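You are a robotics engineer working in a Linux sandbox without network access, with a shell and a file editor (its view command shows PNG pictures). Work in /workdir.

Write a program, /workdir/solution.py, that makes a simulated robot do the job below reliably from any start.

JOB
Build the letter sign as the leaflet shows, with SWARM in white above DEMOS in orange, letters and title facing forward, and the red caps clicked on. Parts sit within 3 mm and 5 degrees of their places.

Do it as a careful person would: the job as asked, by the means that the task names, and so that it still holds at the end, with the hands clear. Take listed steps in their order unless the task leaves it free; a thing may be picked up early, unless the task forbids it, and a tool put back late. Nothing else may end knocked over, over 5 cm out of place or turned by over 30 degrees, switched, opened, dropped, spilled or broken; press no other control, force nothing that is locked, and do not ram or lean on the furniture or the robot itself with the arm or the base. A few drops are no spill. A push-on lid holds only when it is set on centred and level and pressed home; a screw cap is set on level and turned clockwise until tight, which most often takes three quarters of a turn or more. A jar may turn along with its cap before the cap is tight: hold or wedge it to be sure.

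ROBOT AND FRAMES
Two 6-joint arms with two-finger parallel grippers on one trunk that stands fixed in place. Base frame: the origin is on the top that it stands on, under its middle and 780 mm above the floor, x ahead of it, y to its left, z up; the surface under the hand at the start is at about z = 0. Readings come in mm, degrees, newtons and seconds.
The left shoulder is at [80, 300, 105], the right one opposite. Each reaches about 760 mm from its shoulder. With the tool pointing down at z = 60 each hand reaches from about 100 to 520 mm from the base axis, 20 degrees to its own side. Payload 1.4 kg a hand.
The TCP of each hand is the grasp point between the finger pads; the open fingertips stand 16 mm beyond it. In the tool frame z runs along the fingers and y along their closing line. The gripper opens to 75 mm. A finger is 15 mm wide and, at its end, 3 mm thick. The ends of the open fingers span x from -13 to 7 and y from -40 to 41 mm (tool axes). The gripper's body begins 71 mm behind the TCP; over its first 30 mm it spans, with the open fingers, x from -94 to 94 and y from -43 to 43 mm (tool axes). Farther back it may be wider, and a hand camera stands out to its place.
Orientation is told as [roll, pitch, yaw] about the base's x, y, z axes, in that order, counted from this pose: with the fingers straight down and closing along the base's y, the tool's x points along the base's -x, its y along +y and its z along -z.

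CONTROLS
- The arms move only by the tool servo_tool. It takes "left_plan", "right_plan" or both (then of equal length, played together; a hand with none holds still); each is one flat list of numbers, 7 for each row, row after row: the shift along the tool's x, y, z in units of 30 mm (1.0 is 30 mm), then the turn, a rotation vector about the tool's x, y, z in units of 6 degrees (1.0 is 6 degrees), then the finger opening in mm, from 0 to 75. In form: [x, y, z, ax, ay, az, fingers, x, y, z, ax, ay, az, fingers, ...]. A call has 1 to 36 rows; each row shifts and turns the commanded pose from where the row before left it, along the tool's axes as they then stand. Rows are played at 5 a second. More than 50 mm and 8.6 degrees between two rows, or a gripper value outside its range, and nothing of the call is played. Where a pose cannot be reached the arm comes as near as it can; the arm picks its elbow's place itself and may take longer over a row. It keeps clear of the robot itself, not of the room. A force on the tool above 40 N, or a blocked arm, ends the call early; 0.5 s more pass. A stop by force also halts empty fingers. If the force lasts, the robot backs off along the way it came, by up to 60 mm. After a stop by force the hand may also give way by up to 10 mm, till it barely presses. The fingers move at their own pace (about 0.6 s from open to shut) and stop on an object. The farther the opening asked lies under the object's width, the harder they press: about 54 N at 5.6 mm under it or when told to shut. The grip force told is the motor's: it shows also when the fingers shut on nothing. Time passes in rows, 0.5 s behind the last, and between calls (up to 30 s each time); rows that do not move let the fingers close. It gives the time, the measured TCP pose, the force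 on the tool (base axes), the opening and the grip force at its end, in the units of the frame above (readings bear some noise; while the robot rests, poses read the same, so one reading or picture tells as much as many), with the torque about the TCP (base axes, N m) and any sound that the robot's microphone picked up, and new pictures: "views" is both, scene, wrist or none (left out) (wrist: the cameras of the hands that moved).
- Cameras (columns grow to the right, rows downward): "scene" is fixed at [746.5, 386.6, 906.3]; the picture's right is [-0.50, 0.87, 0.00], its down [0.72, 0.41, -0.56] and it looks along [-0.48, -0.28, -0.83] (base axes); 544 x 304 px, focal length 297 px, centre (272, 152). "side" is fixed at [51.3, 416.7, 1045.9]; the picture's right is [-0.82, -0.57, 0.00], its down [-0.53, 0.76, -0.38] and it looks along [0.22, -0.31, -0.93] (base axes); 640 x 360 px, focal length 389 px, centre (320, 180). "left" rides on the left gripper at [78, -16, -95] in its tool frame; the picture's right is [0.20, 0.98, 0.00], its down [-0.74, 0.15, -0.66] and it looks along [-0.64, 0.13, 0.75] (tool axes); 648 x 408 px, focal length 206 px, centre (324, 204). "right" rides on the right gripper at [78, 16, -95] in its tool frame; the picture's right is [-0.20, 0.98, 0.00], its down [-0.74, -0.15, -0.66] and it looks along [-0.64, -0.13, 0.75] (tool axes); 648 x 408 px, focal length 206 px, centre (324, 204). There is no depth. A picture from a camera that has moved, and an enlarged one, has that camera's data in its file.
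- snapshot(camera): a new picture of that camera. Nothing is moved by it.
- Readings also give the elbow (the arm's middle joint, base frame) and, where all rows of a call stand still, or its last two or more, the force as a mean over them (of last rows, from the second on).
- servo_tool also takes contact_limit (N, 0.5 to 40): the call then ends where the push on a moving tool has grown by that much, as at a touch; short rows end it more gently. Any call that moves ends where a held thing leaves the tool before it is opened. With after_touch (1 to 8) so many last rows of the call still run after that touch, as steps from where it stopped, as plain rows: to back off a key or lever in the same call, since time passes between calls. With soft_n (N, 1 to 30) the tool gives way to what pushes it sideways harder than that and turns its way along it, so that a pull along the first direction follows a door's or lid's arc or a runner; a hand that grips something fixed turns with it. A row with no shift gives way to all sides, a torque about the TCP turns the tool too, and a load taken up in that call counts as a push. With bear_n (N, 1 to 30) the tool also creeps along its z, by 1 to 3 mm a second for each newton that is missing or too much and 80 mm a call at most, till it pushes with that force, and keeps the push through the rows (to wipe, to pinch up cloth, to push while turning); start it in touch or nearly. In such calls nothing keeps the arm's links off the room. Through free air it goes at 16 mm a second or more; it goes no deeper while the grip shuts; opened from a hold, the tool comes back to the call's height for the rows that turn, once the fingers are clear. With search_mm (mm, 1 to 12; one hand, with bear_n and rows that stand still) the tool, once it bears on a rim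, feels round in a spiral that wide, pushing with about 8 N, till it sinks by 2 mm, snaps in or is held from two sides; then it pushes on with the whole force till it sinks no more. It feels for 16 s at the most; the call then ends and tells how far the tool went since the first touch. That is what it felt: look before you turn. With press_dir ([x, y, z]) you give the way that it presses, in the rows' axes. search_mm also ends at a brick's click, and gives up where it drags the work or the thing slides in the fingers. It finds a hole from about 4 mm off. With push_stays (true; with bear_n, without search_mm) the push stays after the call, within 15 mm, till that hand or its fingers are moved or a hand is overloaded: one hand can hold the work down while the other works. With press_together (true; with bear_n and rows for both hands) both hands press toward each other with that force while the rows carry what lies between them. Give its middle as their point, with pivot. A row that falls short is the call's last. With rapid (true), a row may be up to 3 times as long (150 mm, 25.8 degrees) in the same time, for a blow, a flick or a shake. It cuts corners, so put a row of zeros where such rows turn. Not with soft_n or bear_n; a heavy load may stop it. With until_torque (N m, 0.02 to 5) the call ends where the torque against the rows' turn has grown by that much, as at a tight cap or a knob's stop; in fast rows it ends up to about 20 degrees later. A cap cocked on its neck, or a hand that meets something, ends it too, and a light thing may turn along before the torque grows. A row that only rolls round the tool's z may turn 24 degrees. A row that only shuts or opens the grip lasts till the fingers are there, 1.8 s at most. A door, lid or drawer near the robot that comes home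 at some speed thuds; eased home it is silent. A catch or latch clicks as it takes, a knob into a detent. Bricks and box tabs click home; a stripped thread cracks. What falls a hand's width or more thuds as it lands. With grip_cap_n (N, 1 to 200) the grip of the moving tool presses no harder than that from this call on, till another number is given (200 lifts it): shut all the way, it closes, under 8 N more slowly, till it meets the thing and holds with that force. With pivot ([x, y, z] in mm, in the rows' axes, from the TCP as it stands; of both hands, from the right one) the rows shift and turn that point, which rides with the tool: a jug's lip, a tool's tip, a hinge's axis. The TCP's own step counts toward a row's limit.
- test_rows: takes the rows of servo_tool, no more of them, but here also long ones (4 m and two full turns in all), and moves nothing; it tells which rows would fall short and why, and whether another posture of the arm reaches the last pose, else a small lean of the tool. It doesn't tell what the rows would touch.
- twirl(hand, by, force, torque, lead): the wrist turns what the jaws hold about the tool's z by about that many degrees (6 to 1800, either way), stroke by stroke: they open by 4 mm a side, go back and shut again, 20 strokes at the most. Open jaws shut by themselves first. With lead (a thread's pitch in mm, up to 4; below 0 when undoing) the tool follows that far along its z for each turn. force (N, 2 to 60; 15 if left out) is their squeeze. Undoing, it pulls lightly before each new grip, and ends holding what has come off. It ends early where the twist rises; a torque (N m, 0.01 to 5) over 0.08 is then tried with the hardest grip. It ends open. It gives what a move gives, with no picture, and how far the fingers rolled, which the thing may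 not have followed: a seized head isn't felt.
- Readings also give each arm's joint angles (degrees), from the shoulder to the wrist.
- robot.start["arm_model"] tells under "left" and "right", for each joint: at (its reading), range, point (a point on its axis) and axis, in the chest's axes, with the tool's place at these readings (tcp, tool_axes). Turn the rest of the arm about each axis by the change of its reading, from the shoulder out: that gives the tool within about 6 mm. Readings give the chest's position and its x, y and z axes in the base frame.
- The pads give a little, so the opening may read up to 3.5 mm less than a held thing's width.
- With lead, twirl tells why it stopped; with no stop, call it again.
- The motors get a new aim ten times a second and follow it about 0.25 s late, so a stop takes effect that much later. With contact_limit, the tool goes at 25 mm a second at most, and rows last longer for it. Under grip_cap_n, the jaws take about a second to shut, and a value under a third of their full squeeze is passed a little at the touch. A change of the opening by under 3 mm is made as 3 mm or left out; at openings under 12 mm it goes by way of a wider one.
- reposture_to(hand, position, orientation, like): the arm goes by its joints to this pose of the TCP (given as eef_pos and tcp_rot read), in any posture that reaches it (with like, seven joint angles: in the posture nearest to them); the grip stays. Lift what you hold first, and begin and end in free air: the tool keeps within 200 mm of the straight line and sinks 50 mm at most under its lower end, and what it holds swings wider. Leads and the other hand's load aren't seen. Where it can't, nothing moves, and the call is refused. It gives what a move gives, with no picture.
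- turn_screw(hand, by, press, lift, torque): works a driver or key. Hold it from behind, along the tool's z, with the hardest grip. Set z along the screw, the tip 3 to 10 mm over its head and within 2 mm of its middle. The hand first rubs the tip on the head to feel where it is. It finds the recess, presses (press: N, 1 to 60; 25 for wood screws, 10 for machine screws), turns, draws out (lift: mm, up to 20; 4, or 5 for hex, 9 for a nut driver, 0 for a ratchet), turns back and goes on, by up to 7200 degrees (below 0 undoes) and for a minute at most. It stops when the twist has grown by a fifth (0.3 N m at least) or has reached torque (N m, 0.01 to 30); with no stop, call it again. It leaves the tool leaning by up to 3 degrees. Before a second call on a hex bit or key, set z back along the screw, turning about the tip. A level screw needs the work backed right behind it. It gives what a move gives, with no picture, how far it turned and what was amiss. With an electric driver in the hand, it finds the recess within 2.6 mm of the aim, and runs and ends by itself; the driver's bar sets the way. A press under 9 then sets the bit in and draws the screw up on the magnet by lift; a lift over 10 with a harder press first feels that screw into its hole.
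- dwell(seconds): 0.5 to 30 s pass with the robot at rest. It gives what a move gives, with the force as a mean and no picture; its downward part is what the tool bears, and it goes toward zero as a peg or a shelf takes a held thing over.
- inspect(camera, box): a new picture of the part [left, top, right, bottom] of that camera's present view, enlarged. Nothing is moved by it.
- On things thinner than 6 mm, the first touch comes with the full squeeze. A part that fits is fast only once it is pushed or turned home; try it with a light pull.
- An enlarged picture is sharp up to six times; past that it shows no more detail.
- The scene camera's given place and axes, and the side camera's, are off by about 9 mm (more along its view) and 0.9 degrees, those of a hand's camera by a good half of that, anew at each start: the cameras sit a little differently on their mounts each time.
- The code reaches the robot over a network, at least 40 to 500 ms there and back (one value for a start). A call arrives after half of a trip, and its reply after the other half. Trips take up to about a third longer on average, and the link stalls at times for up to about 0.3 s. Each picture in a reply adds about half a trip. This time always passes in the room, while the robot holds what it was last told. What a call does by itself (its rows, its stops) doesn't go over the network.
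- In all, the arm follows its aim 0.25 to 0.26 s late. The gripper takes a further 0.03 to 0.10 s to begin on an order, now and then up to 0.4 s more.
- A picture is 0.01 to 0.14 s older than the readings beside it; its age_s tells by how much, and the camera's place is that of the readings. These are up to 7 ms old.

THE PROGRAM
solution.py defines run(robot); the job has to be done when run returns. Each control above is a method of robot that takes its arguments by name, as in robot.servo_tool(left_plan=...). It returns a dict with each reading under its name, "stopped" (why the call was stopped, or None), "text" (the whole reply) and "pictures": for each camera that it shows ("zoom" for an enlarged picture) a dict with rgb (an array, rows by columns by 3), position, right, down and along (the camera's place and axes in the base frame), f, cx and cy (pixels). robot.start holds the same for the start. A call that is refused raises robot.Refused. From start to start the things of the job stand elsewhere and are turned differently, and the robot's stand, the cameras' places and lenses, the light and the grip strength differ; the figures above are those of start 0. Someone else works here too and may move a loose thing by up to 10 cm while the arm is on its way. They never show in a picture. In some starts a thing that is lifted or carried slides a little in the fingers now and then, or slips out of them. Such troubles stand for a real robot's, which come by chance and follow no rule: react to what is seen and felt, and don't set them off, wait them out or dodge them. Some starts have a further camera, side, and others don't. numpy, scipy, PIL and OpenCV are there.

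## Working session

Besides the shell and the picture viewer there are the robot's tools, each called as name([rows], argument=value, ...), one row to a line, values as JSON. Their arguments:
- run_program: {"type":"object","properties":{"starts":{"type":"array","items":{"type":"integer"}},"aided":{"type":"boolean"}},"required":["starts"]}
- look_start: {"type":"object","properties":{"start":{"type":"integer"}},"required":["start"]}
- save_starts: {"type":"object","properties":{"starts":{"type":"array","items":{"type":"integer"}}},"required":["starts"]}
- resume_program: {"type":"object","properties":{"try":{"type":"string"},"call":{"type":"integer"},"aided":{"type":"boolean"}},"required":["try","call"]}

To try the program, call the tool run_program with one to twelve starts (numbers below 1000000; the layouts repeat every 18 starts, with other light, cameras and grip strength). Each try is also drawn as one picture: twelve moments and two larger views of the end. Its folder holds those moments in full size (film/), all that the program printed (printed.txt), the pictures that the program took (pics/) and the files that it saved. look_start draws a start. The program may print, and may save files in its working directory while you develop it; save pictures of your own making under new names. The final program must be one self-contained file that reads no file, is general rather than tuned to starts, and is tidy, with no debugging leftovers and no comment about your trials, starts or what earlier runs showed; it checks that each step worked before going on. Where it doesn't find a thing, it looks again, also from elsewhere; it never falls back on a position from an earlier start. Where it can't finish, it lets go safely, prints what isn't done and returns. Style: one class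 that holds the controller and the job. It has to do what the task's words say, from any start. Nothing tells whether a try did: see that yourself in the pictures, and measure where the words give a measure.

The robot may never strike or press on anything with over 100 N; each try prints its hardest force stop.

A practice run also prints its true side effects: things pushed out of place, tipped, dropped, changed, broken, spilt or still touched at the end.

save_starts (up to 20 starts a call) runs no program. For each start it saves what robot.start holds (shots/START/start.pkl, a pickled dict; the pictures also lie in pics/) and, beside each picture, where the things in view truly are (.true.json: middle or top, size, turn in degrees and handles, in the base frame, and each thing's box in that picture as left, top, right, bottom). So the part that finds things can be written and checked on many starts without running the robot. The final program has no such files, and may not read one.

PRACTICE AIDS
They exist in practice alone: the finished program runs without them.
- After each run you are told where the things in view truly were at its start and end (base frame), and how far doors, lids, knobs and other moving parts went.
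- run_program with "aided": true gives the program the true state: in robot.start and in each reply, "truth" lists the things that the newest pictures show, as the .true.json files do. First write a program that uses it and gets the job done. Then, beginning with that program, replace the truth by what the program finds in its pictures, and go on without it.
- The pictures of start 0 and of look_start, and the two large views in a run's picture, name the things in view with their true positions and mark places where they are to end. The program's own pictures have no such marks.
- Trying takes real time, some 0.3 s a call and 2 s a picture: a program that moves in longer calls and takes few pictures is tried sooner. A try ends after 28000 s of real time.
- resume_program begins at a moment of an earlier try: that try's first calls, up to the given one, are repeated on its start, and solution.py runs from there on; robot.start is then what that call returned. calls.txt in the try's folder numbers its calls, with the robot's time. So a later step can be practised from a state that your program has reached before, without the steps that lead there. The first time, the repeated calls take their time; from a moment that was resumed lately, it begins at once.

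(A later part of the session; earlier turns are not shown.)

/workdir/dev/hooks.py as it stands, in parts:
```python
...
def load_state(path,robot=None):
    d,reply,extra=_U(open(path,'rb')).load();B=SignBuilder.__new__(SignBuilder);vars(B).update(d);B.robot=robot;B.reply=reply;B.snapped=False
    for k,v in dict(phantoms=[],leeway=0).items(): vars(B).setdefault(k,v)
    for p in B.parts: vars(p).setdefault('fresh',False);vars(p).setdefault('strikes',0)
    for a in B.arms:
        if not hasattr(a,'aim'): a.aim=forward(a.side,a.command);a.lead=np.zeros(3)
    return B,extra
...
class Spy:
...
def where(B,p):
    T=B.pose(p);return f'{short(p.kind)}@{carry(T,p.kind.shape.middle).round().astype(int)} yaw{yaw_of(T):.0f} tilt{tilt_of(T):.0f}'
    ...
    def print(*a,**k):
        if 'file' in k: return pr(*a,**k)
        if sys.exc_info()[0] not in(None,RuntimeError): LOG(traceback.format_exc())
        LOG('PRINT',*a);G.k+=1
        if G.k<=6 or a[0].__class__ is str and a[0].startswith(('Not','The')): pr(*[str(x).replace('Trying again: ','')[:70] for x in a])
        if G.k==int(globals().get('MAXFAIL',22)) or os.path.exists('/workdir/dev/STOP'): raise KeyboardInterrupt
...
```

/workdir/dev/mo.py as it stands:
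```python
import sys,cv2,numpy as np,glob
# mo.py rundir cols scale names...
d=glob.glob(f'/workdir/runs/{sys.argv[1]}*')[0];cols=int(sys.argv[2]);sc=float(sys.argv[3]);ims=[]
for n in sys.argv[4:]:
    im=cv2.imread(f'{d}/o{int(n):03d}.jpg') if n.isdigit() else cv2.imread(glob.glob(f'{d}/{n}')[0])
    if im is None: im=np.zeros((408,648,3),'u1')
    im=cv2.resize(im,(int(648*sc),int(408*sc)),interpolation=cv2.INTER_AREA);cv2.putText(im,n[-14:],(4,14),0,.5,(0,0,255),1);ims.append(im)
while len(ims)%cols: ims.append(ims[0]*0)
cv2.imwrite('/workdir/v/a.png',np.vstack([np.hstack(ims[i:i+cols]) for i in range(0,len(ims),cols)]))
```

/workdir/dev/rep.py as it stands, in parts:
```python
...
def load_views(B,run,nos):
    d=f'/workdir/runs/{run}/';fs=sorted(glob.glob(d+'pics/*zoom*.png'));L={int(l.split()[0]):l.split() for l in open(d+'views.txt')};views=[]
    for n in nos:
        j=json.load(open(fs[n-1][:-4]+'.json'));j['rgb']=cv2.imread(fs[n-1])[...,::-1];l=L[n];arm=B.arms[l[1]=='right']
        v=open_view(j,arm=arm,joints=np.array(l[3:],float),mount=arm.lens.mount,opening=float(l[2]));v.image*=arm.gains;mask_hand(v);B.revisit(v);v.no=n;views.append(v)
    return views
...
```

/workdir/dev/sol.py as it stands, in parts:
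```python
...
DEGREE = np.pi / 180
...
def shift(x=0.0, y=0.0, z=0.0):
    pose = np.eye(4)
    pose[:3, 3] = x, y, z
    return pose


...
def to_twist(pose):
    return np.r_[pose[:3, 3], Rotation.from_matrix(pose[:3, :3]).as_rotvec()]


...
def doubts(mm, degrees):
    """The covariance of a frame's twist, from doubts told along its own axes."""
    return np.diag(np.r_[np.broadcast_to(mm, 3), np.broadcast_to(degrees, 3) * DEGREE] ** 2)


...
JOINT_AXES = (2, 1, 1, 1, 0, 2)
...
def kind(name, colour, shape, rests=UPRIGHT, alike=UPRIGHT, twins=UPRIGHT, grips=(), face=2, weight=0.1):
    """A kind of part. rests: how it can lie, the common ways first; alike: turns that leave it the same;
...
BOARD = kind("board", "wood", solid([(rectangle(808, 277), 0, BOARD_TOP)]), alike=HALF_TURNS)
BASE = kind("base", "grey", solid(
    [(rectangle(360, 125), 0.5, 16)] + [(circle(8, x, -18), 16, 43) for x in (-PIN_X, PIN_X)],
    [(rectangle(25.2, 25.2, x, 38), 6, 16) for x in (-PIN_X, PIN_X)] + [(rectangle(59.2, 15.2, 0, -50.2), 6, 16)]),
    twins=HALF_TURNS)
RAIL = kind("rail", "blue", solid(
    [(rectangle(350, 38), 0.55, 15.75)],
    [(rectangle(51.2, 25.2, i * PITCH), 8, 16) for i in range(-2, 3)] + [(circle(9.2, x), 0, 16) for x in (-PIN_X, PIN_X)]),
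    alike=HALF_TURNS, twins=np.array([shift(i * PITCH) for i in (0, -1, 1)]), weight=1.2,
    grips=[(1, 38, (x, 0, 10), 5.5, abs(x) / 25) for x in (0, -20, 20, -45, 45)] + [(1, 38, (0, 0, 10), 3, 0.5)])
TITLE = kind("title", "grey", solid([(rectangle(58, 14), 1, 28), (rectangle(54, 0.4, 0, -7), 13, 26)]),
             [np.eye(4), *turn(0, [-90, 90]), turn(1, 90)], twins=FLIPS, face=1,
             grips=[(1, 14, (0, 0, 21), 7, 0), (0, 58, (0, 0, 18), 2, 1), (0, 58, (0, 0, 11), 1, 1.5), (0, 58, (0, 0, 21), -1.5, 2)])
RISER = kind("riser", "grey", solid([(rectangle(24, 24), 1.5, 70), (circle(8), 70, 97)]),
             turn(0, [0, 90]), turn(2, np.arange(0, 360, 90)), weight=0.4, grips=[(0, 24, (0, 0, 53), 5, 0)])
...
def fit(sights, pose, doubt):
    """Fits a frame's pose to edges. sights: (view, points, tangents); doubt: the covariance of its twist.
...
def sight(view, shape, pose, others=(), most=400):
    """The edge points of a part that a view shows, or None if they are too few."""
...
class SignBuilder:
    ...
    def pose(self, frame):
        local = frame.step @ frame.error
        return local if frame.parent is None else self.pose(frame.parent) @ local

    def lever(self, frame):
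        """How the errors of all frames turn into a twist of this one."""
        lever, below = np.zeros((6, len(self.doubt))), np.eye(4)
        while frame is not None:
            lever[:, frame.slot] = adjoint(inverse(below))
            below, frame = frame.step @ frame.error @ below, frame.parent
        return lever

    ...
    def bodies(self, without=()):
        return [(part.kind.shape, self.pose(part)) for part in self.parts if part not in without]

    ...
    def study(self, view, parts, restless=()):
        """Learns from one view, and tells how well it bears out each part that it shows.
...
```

```bash
cd /workdir/dev; cat > u11.py <<'E'
from rep import *
for n in (1,2,3,4,5):
    B,_=load_state(f'/workdir/runs/027_start23/state{n}.pkl')
    print('state',n)
    for p in B.parts:
        if p.kind in (BASE,RAIL,RISER,BOARD,TITLE):
            T=B.pose(p);L=B.lever(p);print('  ',where(B,p),T[:3,2].round(3),T[:3,3].round(1),'sd',np.sqrt(np.diag(L@B.doubt@L.T))/[1,1,1,DEGREE,DEGREE,DEGREE])
    for a in B.arms: print('  ',a.side,[ (to_twist(l.error)[3+ax]/DEGREE).round(1) for l,ax in zip(a.links,JOINT_AXES)],(to_twist(a.flange.error)/[1,1,1,DEGREE,DEGREE,DEGREE]).round(1))
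E
python3 u11.py; sed -n 662,702p ../runs/027_start23/log.txt | cut -c1-190; grep -c . ../runs/027_start23/views.txt; awk '$1>=132 && $1<=156' ../runs/027_start23/views.txt | awk '{printf "%s %s %.1f %.1f %.1f %.1f %.1f %.1f\n",$1,$2,$4,$5,$6,$7,$8,$9}'
```

```text
state 1
   rail@[340 139  14] yaw89 tilt0 [-0. -0.  1.] [339.8 138.9   5.9] sd [0.34 0.32 0.07 0.02 0.02 0.08]
   rail@[409 138  14] yaw90 tilt0 [-0. -0.  1.] [408.9 138.3   5.7] sd [0.36 0.33 0.07 0.02 0.02 0.08]
   board@[297 143   3] yaw89 tilt0 [-0.  0.  1.] [296.7 143.5   0.2] sd [0.37 0.33 0.08 0.01 0.01 0.08]
   base@[222 160  28] yaw-97 tilt0 [ 0. -0.  1.] [221.7 160.    6.1] sd [0.36 0.32 0.08 0.02 0.02 0.08]
   riser@[ 400 -187   55] yaw-0 tilt0 [0. 0. 1.] [ 400.1 -186.9    6. ] sd [1.   1.   0.1  0.08 0.08 1.18]
   riser@[ 401 -112   55] yaw-0 tilt0 [0. 0. 1.] [ 400.7 -111.8    6. ] sd [1.   1.   0.1  0.08 0.08 1.18]
   title@[ 190 -125   20] yaw-27 tilt0 [0. 0. 1.] [ 189.9 -125.     6. ] sd [1.   1.   0.1  0.12 0.12 1.83]
   left [np.float64(0.4), np.float64(0.8), np.float64(-0.3), np.float64(-1.0), np.float64(-2.5), np.float64(1.0)] [ 1.  -0.2 -3.3 -0.2 -0.8  0. ]
   right [np.float64(0.1), np.float64(1.1), np.float64(0.3), np.float64(1.4), np.float64(-1.3), np.float64(-0.6)] [ 1.2 -0.  -2.3 -0.1 -0.7  0. ]
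state 2
   rail@[340 139  14] yaw89 tilt0 [-0. -0.  1.] [339.7 139.1   5.9] sd [0.22 0.21 0.06 0.02 0.02 0.05]
   rail@[409 138  14] yaw90 tilt0 [-0. -0.  1.] [408.8 138.5   5.7] sd [0.23 0.21 0.07 0.02 0.02 0.05]
   board@[296 144   3] yaw89 tilt0 [-0.  0.  1.] [296.5 143.6   0.2] sd [0.26 0.21 0.08 0.01 0.01 0.05]
   base@[221 160  28] yaw-97 tilt0 [ 0. -0.  1.] [221.2 159.7   6.3] sd [0.35 0.29 0.22 0.09 0.09 0.11]
   riser@[ 400 -187   55] yaw-0 tilt0 [0. 0. 1.] [ 400.1 -186.8    6. ] sd [0.36 0.27 0.1  0.07 0.07 0.33]
   riser@[ 401 -112   55] yaw-0 tilt0 [ 0. -0.  1.] [ 400.7 -111.6    6. ] sd [0.33 0.27 0.1  0.07 0.07 0.45]
   title@[172 166  27] yaw-97 tilt0 [ 0. -0.  1.] [171.8 165.7  12.4] sd [0.48 0.33 0.32 0.23 0.37 0.25]
   left [np.float64(0.4), np.float64(0.8), np.float64(-0.4), np.float64(-0.9), np.float64(-2.5), np.float64(1.0)] [ 1.  -0.2 -3.3 -0.2 -0.8  0. ]
   right [np.float64(0.2), np.float64(1.1), np.float64(0.1), np.float64(1.6), np.float64(-1.3), np.float64(-0.8)] [ 1.   0.2 -2.2 -0.1 -0.6 -0. ]
state 3
   rail@[340 139  14] yaw89 tilt0 [-0. -0.  1.] [339.7 139.1   5.9] sd [0.21 0.2  0.06 0.02 0.02 0.05]
   rail@[409 139  14] yaw90 tilt0 [-0. -0.  1.] [408.8 138.5   5.7] sd [0.22 0.21 0.07 0.02 0.02 0.05]
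   board@[297 144   3] yaw89 tilt0 [-0.  0.  1.] [296.5 143.7   0.2] sd [0.25 0.21 0.08 0.01 0.01 0.05]
   base@[221 160  28] yaw-97 tilt0 [ 0.01 -0.    1.  ] [221.  160.4   6. ] sd [0.26 0.29 0.3  0.1  0.1  0.09]
   riser@[279 315  61] yaw-97 tilt0 [ 0.01 -0.    1.  ] [279.  315.4  11.9] sd [0.27 0.28 0.36 0.17 0.17 0.31]
   riser@[ 401 -112   55] yaw-0 tilt0 [0. 0. 1.] [ 400.6 -111.7    6. ] sd [0.31 0.25 0.09 0.07 0.07 0.31]
   title@[171 166  27] yaw-97 tilt1 [ 0.01 -0.01  1.  ] [171.5 166.3  12.3] sd [0.41 0.33 0.36 0.24 0.33 0.22]
   left [np.float64(0.4), np.float64(0.8), np.float64(-0.5), np.float64(-0.8), np.float64(-2.5), np.float64(0.9)] [ 1.  -0.3 -3.5 -0.2 -0.8  0. ]
   right [np.float64(0.2), np.float64(1.1), np.float64(0.0), np.float64(1.7), np.float64(-1.3), np.float64(-0.8)] [ 1.   0.2 -2.2 -0.1 -0.7 -0. ]
state 4
   rail@[340 139  14] yaw89 tilt0 [-0. -0.  1.] [339.7 139.1   5.9] sd [0.21 0.2  0.06 0.02 0.02 0.05]
   rail@[409 139  14] yaw90 tilt0 [-0. -0.  1.] [408.9 138.5   5.7] sd [0.22 0.21 0.06 0.02 0.02 0.05]
   board@[297 144   3] yaw89 tilt0 [-0.  0.  1.] [296.6 143.8   0.2] sd [0.24 0.21 0.08 0.01 0.01 0.05]
   base@[222 160  28] yaw-97 tilt0 [ 0.01 -0.    1.  ] [221.6 160.3   6.3] sd [0.27 0.27 0.28 0.12 0.1  0.09]
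   riser@[280 315  61] yaw-97 tilt0 [ 0.01 -0.    1.  ] [279.5 315.4  12. ] sd [0.34 0.46 0.47 0.19 0.19 0.32]
   riser@[240  -4  61] yaw-97 tilt0 [ 0.01 -0.    1.  ] [239.2  -3.9  12.1] sd [0.28 0.4  0.39 0.24 0.17 0.35]
   title@[172 166  27] yaw-97 tilt1 [ 0.01 -0.01  1.  ] [172.1 166.3  12.5] sd [0.42 0.32 0.35 0.25 0.31 0.22]
   left [np.float64(0.4), np.float64(0.8), np.float64(-0.5), np.float64(-0.8), np.float64(-2.5), np.float64(0.9)] [ 1.  -0.3 -3.4 -0.2 -0.8  0. ]
   right [np.float64(0.2), np.float64(1.1), np.float64(-0.1), np.float64(1.7), np.float64(-1.2), np.float64(-0.8)] [ 1.   0.2 -2.2 -0.1 -0.6 -0. ]
state 5
   rail@[260 155  90] yaw-97 tilt1 [ 0.02 -0.01  1.  ] [259.5 155.1  82.2] sd [0.47 0.4  0.3  0.28 0.11 0.13]
   board@[297 144   3] yaw89 tilt0 [-0.  0.  1.] [296.5 143.7   0.3] sd [0.24 0.2  0.07 0.01 0.01 0.04]
   base@[222 160  29] yaw-97 tilt2 [ 0.03 -0.01  1.  ] [221.  160.4   7.2] sd [0.42 0.34 0.28 0.11 0.09 0.09]
   riser@[280 315  62] yaw-97 tilt1 [ 0.02 -0.    1.  ] [279.  315.4  12.6] sd [0.44 0.49 0.4  0.15 0.14 0.22]
   riser@[240  -4  61] yaw-97 tilt1 [ 0.02 -0.01  1.  ] [238.7  -4.1  11.9] sd [0.44 0.41 0.37 0.17 0.14 0.25]
   title@[171 167  29] yaw-97 tilt6 [ 0.1  -0.    0.99] [169.7 166.6  15. ] sd [0.44 0.35 0.31 0.14 0.13 0.1 ]
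   left [np.float64(0.4), np.float64(0.9), np.float64(-0.7), np.float64(-0.7), np.float64(-2.6), np.float64(1.0)] [ 1.  -0.3 -3.7 -0.2 -0.9  0. ]
   right [np.float64(0.2), np.float64(1.1), np.float64(-0.1), np.float64(1.7), np.float64(-1.2), np.float64(-0.8)] [ 1.   0.2 -2.2 -0.1 -0.6 -0. ]
[601 737s] PRINT Trying again: no rail is in sight
[601 737s] GRASP upper rail rail@[409 138  14] yaw90 tilt0 left cost 5.4 w38.0 lean 12 at [ 3. -0. 23.]
[602 748s]  travel left [-27  27  -3 -28  -8 -64] [409 148  52] err [ 0.2  0.1 -0.1  0.1  0.   0.2]
[603 748s]  see#289 f206 rail 0.60 d [-0.  -0.5  0.2  0.1  0.2  0. ] tool [ 0.4  0.4  0.1 -0.   0.2  0. ] board58 base46 riser66 oE29
[604 748s]  see#290 f206 rail 0.60 d [-0. -0. -0. -0.  0. -0.] tool [ 0.3  0.2 -0.1  0.   0.   0. ] board50 base46 riser71 oE26
[604 748s]  miss 1.22
[605 750s]  glide [  0.1  -6.2 -23.8] err [-2.8  0.9  0.3] [-0.   0.1  0. ] q [-0.1 -0.6  0.9 -0.2  0.1  0.1] F [0.5, 0.4, 0.2] lead [-1.   0.2  1.2]
[606 751s]  glide [ 2.8 -0.9 -0.3] err [-1.4  0.1 -0.4] [0.  0.1 0.2] q [-0.1 -0.2  0.4 -0.2  0.1 -0.1] F [-1.5, 1.2, 0.4] lead [-0.8  0.1  1.3]
[608 753s]  fingers 0 -> 37.4 50.1
[609 754s]  glide [ 0.  0. 16.] err [ 1.7 -1.2 -2.3] [0.1 0.  0.1] q [-0.   0.7 -0.5 -0.1 -0.  -0. ] F [0.4, 0.4, -1.1] lead [-1.1  0.3  1.8]
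[609 754s] PLACE upper rail [260. 155.  82.] tilt 2 lean 12
[610 757s]  travel left [-39  -2  11 -12  -8 -59] [263 156 152] err [-0.1  0.2 -0.7  0.2  0.1 -0.1]
[611 757s]  see#291 f206 rail -1.00 d [-0. -0.  0.  0.  0. -0.] tool [ 0.  -0.4  0.5  0.1  0.  -0.1] board89 base57 wA45 title66
[612 757s]  see#292 f206 rail 0.56 d [ 0.5  0.   0.4 -0.1  0.   0.2] tool [-0.  -0.1  0.2 -0.   0.  -0. ] board90 base56 wA36 title65
[613 759s]  glide [ -0.7   2.4 -10. ] err [-0.7 -0.1  1. ] [ 0.5  0.1 -0.3] q [-0.   0.4 -0.6  0.7 -0.1  0.2] F [0.8, -1.1, -0.2] lead [-1.4  0.5  1.4]
[614 759s]  see#293 f206 rail 0.56 d [ 0.  -0.  -0.  -0.1  0.   0. ] tool [-0.2  0.   0.  -0.1  0.   0.1] board90 base60 oO43 wA26 title63
[615 761s]  glide [ 0.5  0.4 -4.5] err [-1.4  0.8  1.4] [0.2 0.1 0.2] q [-0.  -0.2 -0.2  0.6 -0.1 -0.2] F [1.4, -1.0, 0.1] lead [-1.2  0.4  1.2]
[616 761s]  see#294 f206 rail 0.56 d [-0.  -0.   0.  -0.1  0.   0. ] tool [-0.1  0.1  0.  -0.  -0.  -0. ] board92 base57 oO60 wA25 title64
[616 761s]  miss 2.35
[617 762s]  glide [ 1.4 -0.7 -2.9] err [-1.5  0.8 -0.5] [ 0.3  0.1 -0.1] q [-0.  -0.1  0.2  0.2 -0.1  0. ] F [-0.1, 0.2, -0.3] lead [-1.   0.2  1.3]
[618 762s]  see#295 f206 rail 0.55 d [ 0. -0.  0. -0.  0.  0.] tool [ 0.  -0.1  0.1  0.   0.   0. ] board91 base59 oO57 wA27 title64
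[618 762s]  miss 1.93
[619 763s]  glide [ 1.7 -0.9  2.6] err [-1.   0.3 -1.6] [ 0.1  0.  -0. ] q [-0.1 -0.1  0.5 -0.2 -0.   0.1] F [-1.0, 0.2, -1.3] lead [-0.8  0.2  1.5]
[620 763s]  see#296 f206 rail 0.55 d [ 0. -0.  0. -0.  0.  0.] tool [ 0.  -0.3  0.   0.   0.   0. ] board90 base51 oO59 wA25 title66
[620 763s]  miss 1.43
[621 765s]  glide [ 1.3 -0.4 -0.4] err [-0.1 -0.3  0.4] [ 0.  -0.   0.2] q [-0.1 -0.  -0.1  0.1 -0.  -0.2] F [0.0, -0.1, -0.4] lead [-0.8  0.2  1.5]
[622 765s]  see#297 f206 rail 0.56 d [-0. -0.  0. -0.  0.  0.] tool [-0.1  0.1  0.1 -0.  -0.   0. ] board91 base56 oO57 wA21 title63
[623 767s]  glide [ -0.3   0.5 -12.3] err [-0.2  0.1  1.5] [ 0.1  0.  -0.1] q [ 0.   0.1 -0.4  0.5 -0.   0.1] F [0.1, -0.3, 0.8] lead [-0.7  0.2  1.3]
[623 767s]  height 20.63
[623 767s]  height 20.63
[623 767s]  height 20.63
[624 769s]  glide [ -0.4   0.1 -22. ] err [-0.2 -0.2  2.4] [ 0. -0.  0.] q [-0.  -0.  -0.5  0.6 -0.1 -0. ] F [0.6, 0.7, 1.4] lead [-0.7  0.2  0.9]
[624 769s]  height 1.03
[624 769s]  height 1.03
[624 769s]  height 1.03
[627 772s]  fingers 44.0 -> 44.5 0.1
[628 774s]  glide [ 1.2  4.6 22.5] err [-0.8 -0.2 -0.7] [-0.2 -0.1 -0. ] q [-0.2 -0.3  0.4 -0.4  0.1  0.2] F [-0.4, -0.7, -1.2] lead [-0.6  0.3  1.1]
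[629 774s]  see#298 f206 rail 0.55 d [ 0.2 -0.2  0.4  0.4 -0.1 -0. ] tool [-0.1 -0.2  0.2  0.1  0.1 -0.1] board77 base60 oO57 wA29 riser38 oE18 wS22 title64
[630 774s]  see#299 f206 rail 0.56 d [ 0.  -0.   0.   0.1 -0.   0. ] tool [-0. -0. -0. -0.  0. -0.] board79 base59 oO58 wA32 riser36 oE21 wS21 title63
[630 774s] VERIFY upper rail [ 0.4 -0.5  0.1  0.2 -0.   0. ] ok
[630 774s] SEAT 5 lower rail cpu 84
588
132 left -40.5 24.6 2.5 -22.4 6.9 -51.3
133 left -40.5 24.6 2.5 -22.4 6.9 -51.3
134 left -22.9 -9.4 20.7 -11.5 -4.5 103.9
135 left -22.9 -9.4 20.7 -11.5 -4.5 103.9
136 left -24.7 -9.2 22.6 -13.6 -4.1 105.0
137 left -24.7 -9.1 23.1 -14.2 -4.1 105.3
138 left -25.0 -8.8 23.1 -14.2 -4.1 105.6
139 left -24.7 -8.2 22.4 -13.6 -4.1 105.1
140 left -24.7 -8.3 22.6 -14.1 -4.1 105.2
141 left -24.7 -8.2 21.0 -11.8 -3.9 105.1
142 left -24.7 -8.2 21.0 -11.8 -3.9 105.1
143 left -24.5 -7.9 21.8 -13.0 -4.1 105.1
144 left -24.5 -7.9 22.0 -13.4 -4.2 105.0
145 left -24.4 -7.8 22.2 -13.5 -4.5 105.0
146 left -24.4 -7.3 21.8 -13.3 -4.5 104.9
147 left -24.4 -7.3 22.1 -13.6 -4.8 104.9
148 left -24.3 -6.8 20.4 -11.5 -4.2 104.8
149 left -24.3 -6.8 20.4 -11.5 -4.2 104.8
150 left -24.3 -6.7 20.8 -12.4 -4.5 104.6
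151 left -24.1 -6.7 21.3 -13.1 -4.9 104.5
152 left -24.1 -6.6 21.4 -13.0 -5.0 104.3
153 left -24.1 -6.5 21.2 -12.9 -5.0 104.3
154 left -24.0 -6.4 21.5 -13.2 -5.3 104.3
155 left -49.0 8.5 5.1 -6.5 6.9 -50.2
156 left -49.0 8.5 5.1 -6.5 6.9 -50.2
```

```bash
cd /workdir; ls runs/027_start23/film; for d in runs/02[0-7]_start*; do awk -v d=$d '/SEAT 4/{f=1} /SEAT 6/{f=0} f&&/height/{if($NF!=l)printf "%s ",$NF; l=$NF} /SEAT 5/{printf "| "} END{print d}' $d/log.txt 2>/dev/null; done | awk 'NF>2'; python3 - <<'E'
import cv2,glob,numpy as np
fs=sorted(glob.glob('/workdir/runs/027_start23/pics/*zoom*.png'))
ims=[cv2.imread(fs[n-1]) for n in (122,131,140,297)]
print([i.shape for i in ims])
ims=[cv2.resize(i,(800,504)) for i in ims]
ims=[(255*(i/255.)**.7).astype('u1') for i in ims]
cv2.imwrite('/workdir/v/a.png',np.vstack([np.hstack(ims[:2]),np.hstack(ims[2:])]))
E
```

```text
00_0s.png
01_51s.png
02_126s.png
03_216s.png
04_304s.png
05_468s.png
06_642s.png
07_930s.png
08_1091s.png
09_1349s.png
10_1582s.png
11_1888s.png
18.07 0.02 | -0.62 runs/020_start0
18.11 0.65 | -0.54 runs/020_start1
20.74 0.60 | -0.66 runs/020_start2
20.73 0.40 | 0.03 runs/020_start3
18.58 0.99 | -1.02 runs/020_start4
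18.85 0.46 | 1.27 runs/020_start7
18.93 0.31 | runs/020_start8
19.59 0.40 | -1.56 runs/020_start9
21.01 0.31 | 2.61 runs/022_start10
19.25 1.16 | -0.48 runs/022_start12
19.50 0.38 | 0.39 runs/022_start13
20.04 0.35 | -1.18 runs/022_start5
20.01 1.24 | 0.24 runs/022_start6
20.26 0.81 | -0.67 runs/024_start14
17.70 0.84 | -1.69 runs/024_start15
20.57 1.54 | -0.70 runs/024_start16
19.73 0.37 | 1.36 runs/024_start17
21.03 0.10 | 0.42 runs/024_start18
18.28 1.73 | -0.33 runs/024_start22
18.99 0.02 | -0.38 runs/024_start3
19.98 0.18 | -1.34 runs/024_start30
36.51 37.69 38.66 34.95 22.06 5.79 34.01 40.64 36.99 22.52 20.13 24.12 24.07 23.23 26.78 23.98 24.74 22.92 23.67 22.24 29.65 22.39 30.95 22.01 25.89 21.28 24.47 24.33 20.63 1.03 | runs/027_start23
19.63 0.77 | 0.34 runs/027_start24
19.33 0.54 | 0.02 runs/027_start26
18.34 1.60 | -0.95 runs/027_start27
19.39 0.20 | 8.55 -0.61 runs/027_start31
20.30 0.16 | -0.52 runs/027_start32
21.84 0.51 | -0.02 runs/027_start36
20.48 0.21 | 0.51 runs/027_start48
[(408, 648, 3), (408, 648, 3), (408, 648, 3), (408, 648, 3)]
```

View /workdir/v/a.png

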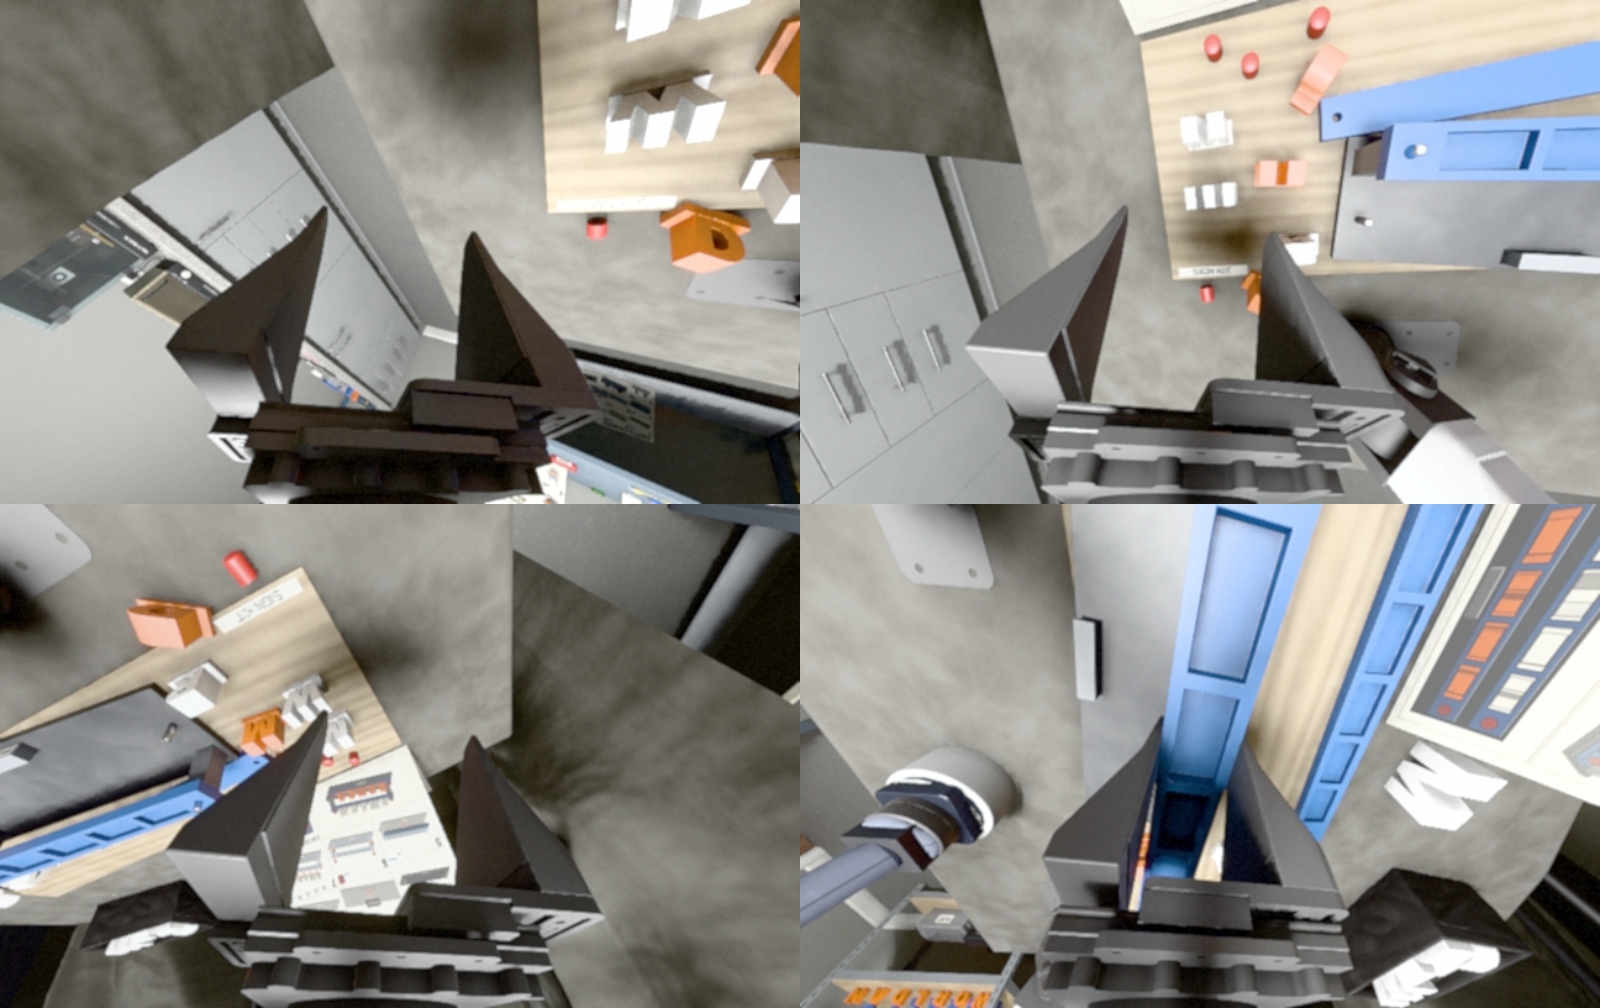

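```bash
cd /workdir; sed -i "s#fs=sorted(glob.glob(d+'pics/\*zoom\*.png'));#fs=sorted(glob.glob(d+'pics/*zoom*.png'),key=lambda f:int(f.split('/')[-1].split('_')[0]));#" dev/rep.py; grep -c "key=lambda" dev/rep.py; python3 - <<'E'
import cv2,glob,numpy as np
fs=sorted(glob.glob('/workdir/runs/027_start23/pics/*zoom*.png'),key=lambda f:int(f.split('/')[-1].split('_')[0]))
print(len(fs),fs[121])
ims=[cv2.imread(fs[n-1]) for n in (122,131,133,140)]
ims=[cv2.resize(i,(800,504)) for i in ims]
ims=[(255*(i/255.)**.7).astype('u1') for i in ims]
cv2.imwrite('/workdir/v/a.png',np.vstack([np.hstack(ims[:2]),np.hstack(ims[2:])]))
E
```

```text
2
588 /workdir/runs/027_start23/pics/262_zoom.png
```

View /workdir/v/a.png

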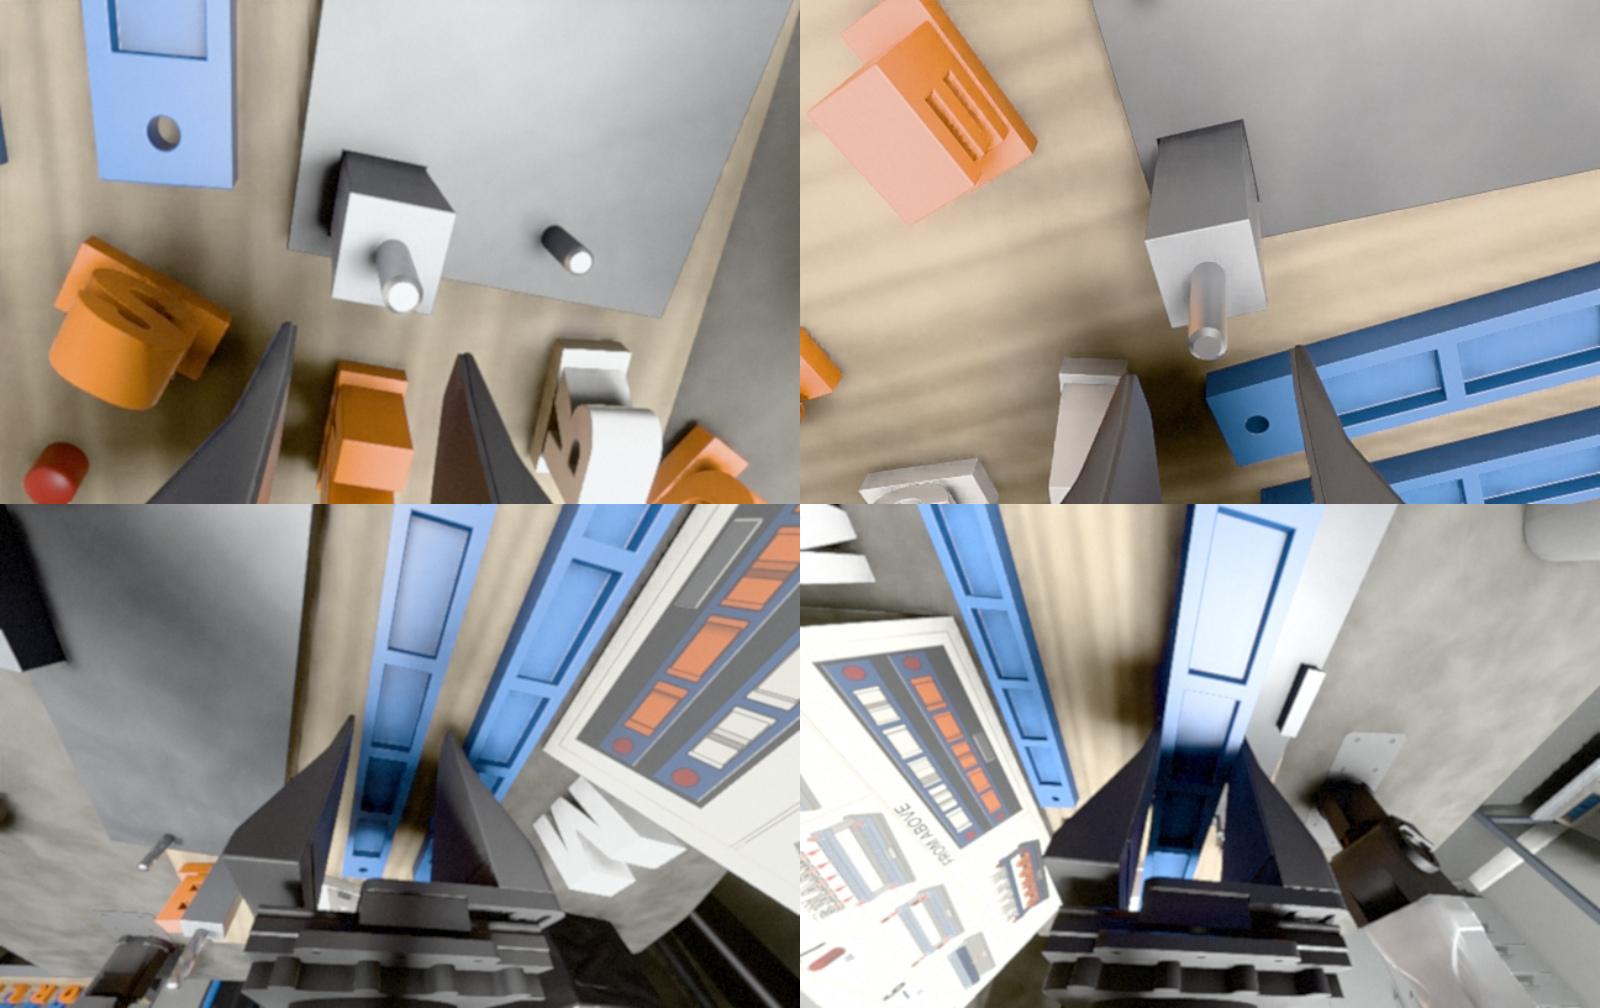

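```bash
cd /workdir; cat src/p3_vision.py | sed -n 60,190p; sed -n 352,432p runs/027_start23/log.txt | grep -v "miss\|height" | cut -c1-170 | head -24
```

```text
        shown &= before_pad | (cover & bit == 0)
    if others and shown.any():
        eye, middle = view.pose[:3, 3], points[shown].mean(0)
        toward = np.array([pose[:3, :3] @ shape.middle + pose[:3, 3] for shape, pose in others]) - eye
        ray = middle - eye
        apart = np.linalg.norm(toward - (toward @ ray / (ray @ ray)).clip(0, 1)[:, None] * ray, axis=1)
        apart -= np.linalg.norm(points[shown] - middle, axis=1).max()
        for (shape, pose), distance in zip(others, apart):
            if distance < shape.radius:
                back = inverse(pose)
                shown[shown] = ~hides(shape, carry(back, points[shown]), carry(back, eye))
    return shown


def trace(view, points, tangents, reach):
    """Seeks edges across a model's edges (camera frame). Gives the normals, and the three best finds
    of each point: their distances along its normal from the picture's corner, and their strengths."""
    spots = pixels(view, points)
    along = unit(pixels(view, points + tangents / 2) - spots)
    normals = along[:, ::-1] * [-1, 1]
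    steps = np.arange(-reach - 2, reach + 3)
    strips = sample(view.image, spots[None, :, None] + normals[:, None] * steps[:, None]
                    + np.multiply.outer([-1.5, 0, 1.5], along)[:, :, None])
    profile = strips.mean(0)
    slope = np.linalg.norm(profile[:, 2:] - profile[:, :-2], axis=2) / 2
    sideways = np.linalg.norm(strips[0] - strips[2], axis=2)[:, 2:-2] / 3
    level = (profile[:, 4:] + profile[:, :-4]).max(2) / 2 + 25
    before, here, after = slope[:, :-2], slope[:, 1:-1], slope[:, 2:]
    strength = np.where((here >= before) & (here > after), (here - 1.5 * sideways).clip(0) / level, 0)
    offset = steps[2:-2] + (before - after) / np.minimum(before - 2 * here + after, -1e-6) / 2
    best = np.argsort(-strength, 1)[:, :3]
    found = (spots * normals).sum(1)[:, None] + np.take_along_axis(offset, best, 1)
    return normals, found, np.take_along_axis(strength, best, 1)


def misfit(view, pose, points, normals, found):
    """How far the finds lie from a frame's points (pixels), and how its twist moves these."""
    local = carry(inverse(view.pose) @ pose, points)
    slope = np.c_[normals, -(local[:, :2] * normals).sum(1) / local[:, 2]] * view.focus / local[:, 2:]
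    slope = slope @ view.pose[:3, :3].T @ pose[:3, :3]
    return found - (pixels(view, local) * normals).sum(1)[:, None], np.c_[slope, np.cross(points, slope)]


def fit(sights, pose, doubt):
    """Fits a frame's pose to edges. sights: (view, points, tangents); doubt: the covariance of its twist.
    Gives the pose, what the pictures tell of the twist (information, pull) and how well they bear it out."""
    prior, twist, width = np.linalg.inv(doubt), np.zeros(6), None
    root = np.linalg.cholesky(doubt)
    while True:
        traces = []
        for view, points, tangents in sights:
            local = inverse(view.pose) @ pose @ from_twist(twist)
            scale = view.focus / carry(local, points)[:, 2]
            if width is None:
                ahead = unit(np.cross(tangents, carry(inverse(local), np.zeros(3)) - points))
                wobble = np.linalg.norm(np.c_[ahead, np.cross(points, ahead)] @ root, axis=1)
                reach = 2.5 * np.percentile(wobble * scale, 80)
            else:
                reach = 2 * width * np.median(scale)
            finds = trace(view, carry(local, points), tangents @ local[:3, :3].T, int(min(reach, 45)) + 2)
            traces.append((view, points, scale, *finds))
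        scale, strength = (np.concatenate([entry[i] for entry in traces]) for i in (2, 5))
        clear = strength ** 2 / (strength ** 2 + 0.03 ** 2)
        trust = clear * np.sqrt(strength.clip(0, 0.3) / 0.3 + 0.05)
        first = width is None
        width = np.median(wobble) * 0.6 if first else width / 2.5
        blur = np.hypot(0.55, scale * max(width, 0.25))[:, None]
        for step in range(2):
            now = pose @ from_twist(twist)
            gaps, slopes = map(np.concatenate, zip(*[misfit(view, now, points, normals, found)
                                                     for view, points, _, normals, found, _ in traces]))
            if first and step == 0 and np.median(blur) > 1.2:
                draws = np.vstack([np.zeros(6), CHANCE.normal(size=(300, 6))]) @ root.T
                few = slice(None, None, len(gaps) // 150 + 1)
                left = (gaps[few] - (draws @ slopes[few].T)[..., None]) / blur[few]
                twist = draws[(trust[few] / (1 + left ** 2)).max(2).sum(1).argmax()]
                gaps = gaps - (slopes @ twist)[:, None]
            near = np.exp(-0.5 * (gaps / blur) ** 2)
            pick = np.arange(len(gaps)), (trust * near).argmax(1)
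            weight = (trust * near)[pick] / blur[:, 0] ** 2 * scale.clip(0, 1) / 2
            information = slopes.T @ (slopes * weight[:, None])
            pull = slopes.T @ (weight * gaps[pick]) + information @ twist
            twist = np.linalg.solve(information + prior, pull)
        if width <= 0.25 and not first:
            ends = np.cumsum([len(points) for _, points, _ in sights])[:-1]
            return Record(pose=pose @ from_twist(twist), twist=twist, information=information, pull=pull,
                          support=np.split((clear * near)[pick], ends))


def sight(view, shape, pose, others=(), most=400):
    """The edge points of a part that a view shows, or None if they are too few."""
    middle = carry(inverse(view.pose) @ pose, shape.middle)
    borders = np.array([-view.centre, view.image.shape[1::-1] - view.centre]) / view.focus
    if ((middle[:2] - borders * middle[2]) * [[-1], [1]] / np.hypot(1, borders)).max() > shape.radius:
        return None
    chosen = edges_toward(shape, carry(inverse(pose), view.pose[:3, 3]))
    chosen = chosen[in_sight(view, carry(pose, shape.points[chosen]), others)]
    if len(chosen) < 12:
        return None
    chosen = chosen[np.linspace(0, len(chosen) - 1, min(most, len(chosen))).astype(int)]
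    return view, shape.points[chosen], shape.tangents[chosen]


def find_mount(views):
    """The camera's true pose on the tool, from the outlines of the open fingers in its views."""
    told = views[0].mount
    blend = Record(**vars(views[0]))
    blend.image = sum(np.sqrt(view.image * 255) for view in views) / len(views)
    points, tangents = [], []
    for sign, line in itertools.product((1, -1), FINGER_BACK + FINGER_FAR):
        line = (np.array(line) + [0, blend.opening / 2, 0]) * [1, sign, 1]
        for start, end in zip(line, line[1:]):
            count = int(np.linalg.norm(end - start) / 1.2) + 1
            points += [start + (end - start) * (i + 0.5) / count for i in range(count)]
            tangents += [unit(end - start)] * count
    points, tangents = carry(inverse(told), points), np.array(tangents) @ told[:3, :3]
    keep = points[:, 1] < HAND_BEGINS * points[:, 2]
    points, tangents = points[keep], tangents[keep]
    normals = unit(pixels(blend, points + tangents) - pixels(blend, points))[:, ::-1] * [-1, 1]
    shifts = lattice(np.arange(-12, 13), np.arange(-12, 13), np.arange(-24, 25, 2))
    spots = pixels(blend, points[::2] + shifts[:, None])
    grey = blend.image.sum(2)
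    step = abs(sample(grey, spots + normals[::2]) - sample(grey, spots - normals[::2]))
    best = shift(*shifts[step.clip(0, 60).mean(1).argmax()])
    blend.pose = np.eye(4)
    for size in (2, 1):
        best = fit([(blend, points, tangents)], best, doubts(size, 0.6)).pose
    return told @ inverse(best)

[351 449s]  glide [-1.2  2.7 -2.4] err [ 1.8 -1.9  2.3] [-0.6 -0.7 -0.3] q [ 0.1 -0.2 -0.6 -0.2 -0.1  0.1] F [-0.8, -0.5, 2.3] lead [-0.5  0.4  0.5]
[352 449s]  see#173 f206 rail 0.61 d [-0.  0. -0. -0.  0.  0.] tool [ 0.1  0.1 -0.   0.1 -0.  -0. ] rail60 base71 wA12 title69
[353 450s]  glide [-1.8  1.8 -0.4] err [ 1.1 -1.  -0.5] [-0.4 -0.6 -0.3] q [ 0.1 -0.2  0.1 -0.6 -0.2  0.1] F [1.0, -0.1, 3.2] lead [-0.6  0.6  0.5]
[354 450s]  see#174 f206 rail 0.61 d [-0.  -0.  -0.  -0.   0.1  0. ] tool [ 0.1  0.1 -0.1  0.  -0.   0. ] rail58 base66 wA51 title67
[355 452s]  glide [-1.2  1.  -1.7] err [ 0.9 -0.7  1.3] [-0.3 -0.6 -0.3] q [ 0.2 -0.3 -0.2 -0.2 -0.2  0. ] F [1.2, -0.3, 4.8] lead [-0.6  0.6  0.5]
[356 452s]  see#175 f206 rail 0.61 d [-0.   0.  -0.  -0.   0.1  0. ] tool [ 0.   0.2 -0.1 -0.  -0.   0. ] rail59 base68 wA41 title68
[357 454s]  glide [ -1.5   1.  -13.5] err [ 2.2  0.1 13.1] [-1.4 -0.4 -0.3] q [ 0.1 -1.  -2.   1.7  0.6  0.1] F [0.7, -2.1, 13.0] lead [-0.6  0.6  0.5]
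[358 455s]  glide [-1.2 -0.6  9.8] err [ 2.  -0.8 -2. ] [-0.3  0.3 -0.1] q [-0.   0.4  0.1 -0.5  0.4  0.1] F [-0.4, 0.4, -1.4] lead [-1.1  0.8  0.8]
[358 455s] PRINT Trying again: the upper rail does not go in
[358 455s] PLACE upper rail [261. 153.  79.] tilt 3 lean 9
[359 462s]  travel left [-22  -7  20 -12  -8 103] [263 155 143] err [-0.1  0.2 -0.2  0.7  0.8  0.3]
[360 462s]  see#176 f206 rail -1.00 d [ 0. -0. -0. -0.  0. -0.] tool [-0.  -0.4 -0.6 -0.   0.  -0. ] rail62 base62 wR1 title68
[361 462s]  see#177 f206 rail 0.56 d [ 0.7  0.3 -2.8  0.7  0.5  0.2] tool [-0.  -0.1 -0.3 -0.1  0.   0. ] rail62 base62 wR10 title67
[362 464s]  glide [-1.4 -0.8 -5. ] err [-0.2 -3.   0. ] [-0.   0.7 -0.2] q [-0.3  0.   0.2 -0.4 -0.7  0.5] F [0.2, 0.6, 0.8] lead [-0.9  1.2  1. ]
[363 464s]  see#178 f206 rail 0.55 d [0.  0.  0.  0.2 0.  0. ] tool [ 0.1 -0.3 -0.4 -0.   0.  -0.1] rail63 base51 title68
[364 465s]  glide [-0.4  3.2 -4.1] err [ 2.  -2.2  3. ] [0.5 0.9 0.1] q [ 0.1 -0.1 -0.4 -0.3 -0.7 -0.1] F [0.0, -0.8, 1.5] lead [-1.3  1.7  0.6]
[365 465s]  see#179 f206 rail 0.56 d [ 0.   0.   0.   0.1  0.  -0. ] tool [ 0.4  0.1  0.  -0.1  0.1  0. ] rail60 base66 title67
[366 467s]  glide [-1.6  2.7 -4.4] err [-0.2 -3.4  2.5] [0.1 1.3 0.1] q [ 0.  -0.1 -0.1 -0.2 -1.3 -0. ] F [-0.3, 0.2, 3.6] lead [-1.3  3.   0.2]
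[367 467s]  see#180 f206 rail 0.55 d [ 0.   0.   0.   0.1 -0.  -0. ] tool [ 0.4 -0.4 -0.2  0.   0.1 -0. ] rail62 base50 title66
[368 468s]  glide [ 0.1  3.9 -0.9] err [ 0.2 -3.6  0.9] [0.2 1.4 0.1] q [ 0.  -0.1  0.3 -0.7 -1.3  0. ] F [-0.4, -0.8, 0.8] lead [-1.3  4.4  0.1]
[369 468s]  see#181 f206 rail 0.55 d [ 0.  0.  0.  0. -0. -0.] tool [ 0.1 -0.1 -0.1 -0.1  0.  -0. ] rail61 base55 title67
[370 470s]  glide [-0.4  3.8 -3.2] err [ 0.4 -3.8  3.1] [0.2 1.4 0.1] q [ 0.  -0.1 -0.2 -0.2 -1.4 -0. ] F [1.3, -0.5, 4.8] lead [-1.3  4.4  0.1]
[371 470s]  see#182 f206 rail 0.56 d [ 0.  0.  0.  0. -0. -0.] tool [-0.  -0.1 -0.2 -0.1  0.  -0. ] rail62 base54 title67
[372 471s]  glide [ -1.1   4.2 -15.4] err [ 1.2 -3.8 14.9] [2.1 1.9 0.4] q [ 0.1 -1.8 -1.3  0.6 -1.3 -0. ] F [0.1, -0.4, 12.3] lead [-1.3  4.4  0.1]
```

```bash
cd /workdir/dev; cat > u12.py <<'E'
from rep import *
B,_=load_state('/workdir/runs/027_start23/state4.pkl')
for no,i in ((122,2),(131,3),(130,3),(133,3)):
    v=load_views(B,'027_start23',[no])[0]
    B.study(v,[p for p in B.parts if p.kind is not RISER])
    p=B.seats[i].part
    for dz in (0,4,8,10):
        T=shift(z=dz)@B.pose(p);s=sight(v,p.kind.shape,T,B.bodies([p,B.board]))
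        if not s: continue
        f=fit([s],T,doubts(1.5,1));print(no,dz,f.support[0].mean().round(2),f.twist[:3].round(1),(f.twist[3:]/DEGREE).round(1))
E
python3 u12.py; python3 mo.py 027_start23 2 1.2 130 131 132 133
```

```text
122 0 0.7 [ 0.2 -0.4 -0.6] [ 0.1 -0.1 -0.1]
122 4 0.69 [ 0.2 -0.3 -3.6] [ 0.  -0.  -0.2]
122 8 0.65 [ 0.3 -0.2 -6.5] [-0.   0.1 -0.2]
122 10 0.6 [ 0.4 -0.2 -7.3] [-0.1  0.1 -0.3]
131 0 0.59 [-0.1 -0.1 -0. ] [-0.1  0.1 -0.1]
131 4 0.52 [-0.   1.2 -1.3] [ 1.8 -0.2 -0.5]
131 8 0.5 [-0.2  0.6 -3.2] [ 2.2 -0.4 -0.7]
131 10 0.47 [-0.3  0.1 -3.4] [ 2.5 -0.6 -0.9]
130 0 0.46 [-0.2  0.2  0.2] [ 0.3  0.2 -0.2]
130 4 0.47 [-0.2  1.2 -1.3] [ 1.9  0.1 -0.2]
130 8 0.44 [-0.3  0.4 -2.7] [ 2.3 -0.2 -0.3]
130 10 0.3 [-0.5 -1.4  0.4] [-0.8  0.2 -0.4]
```

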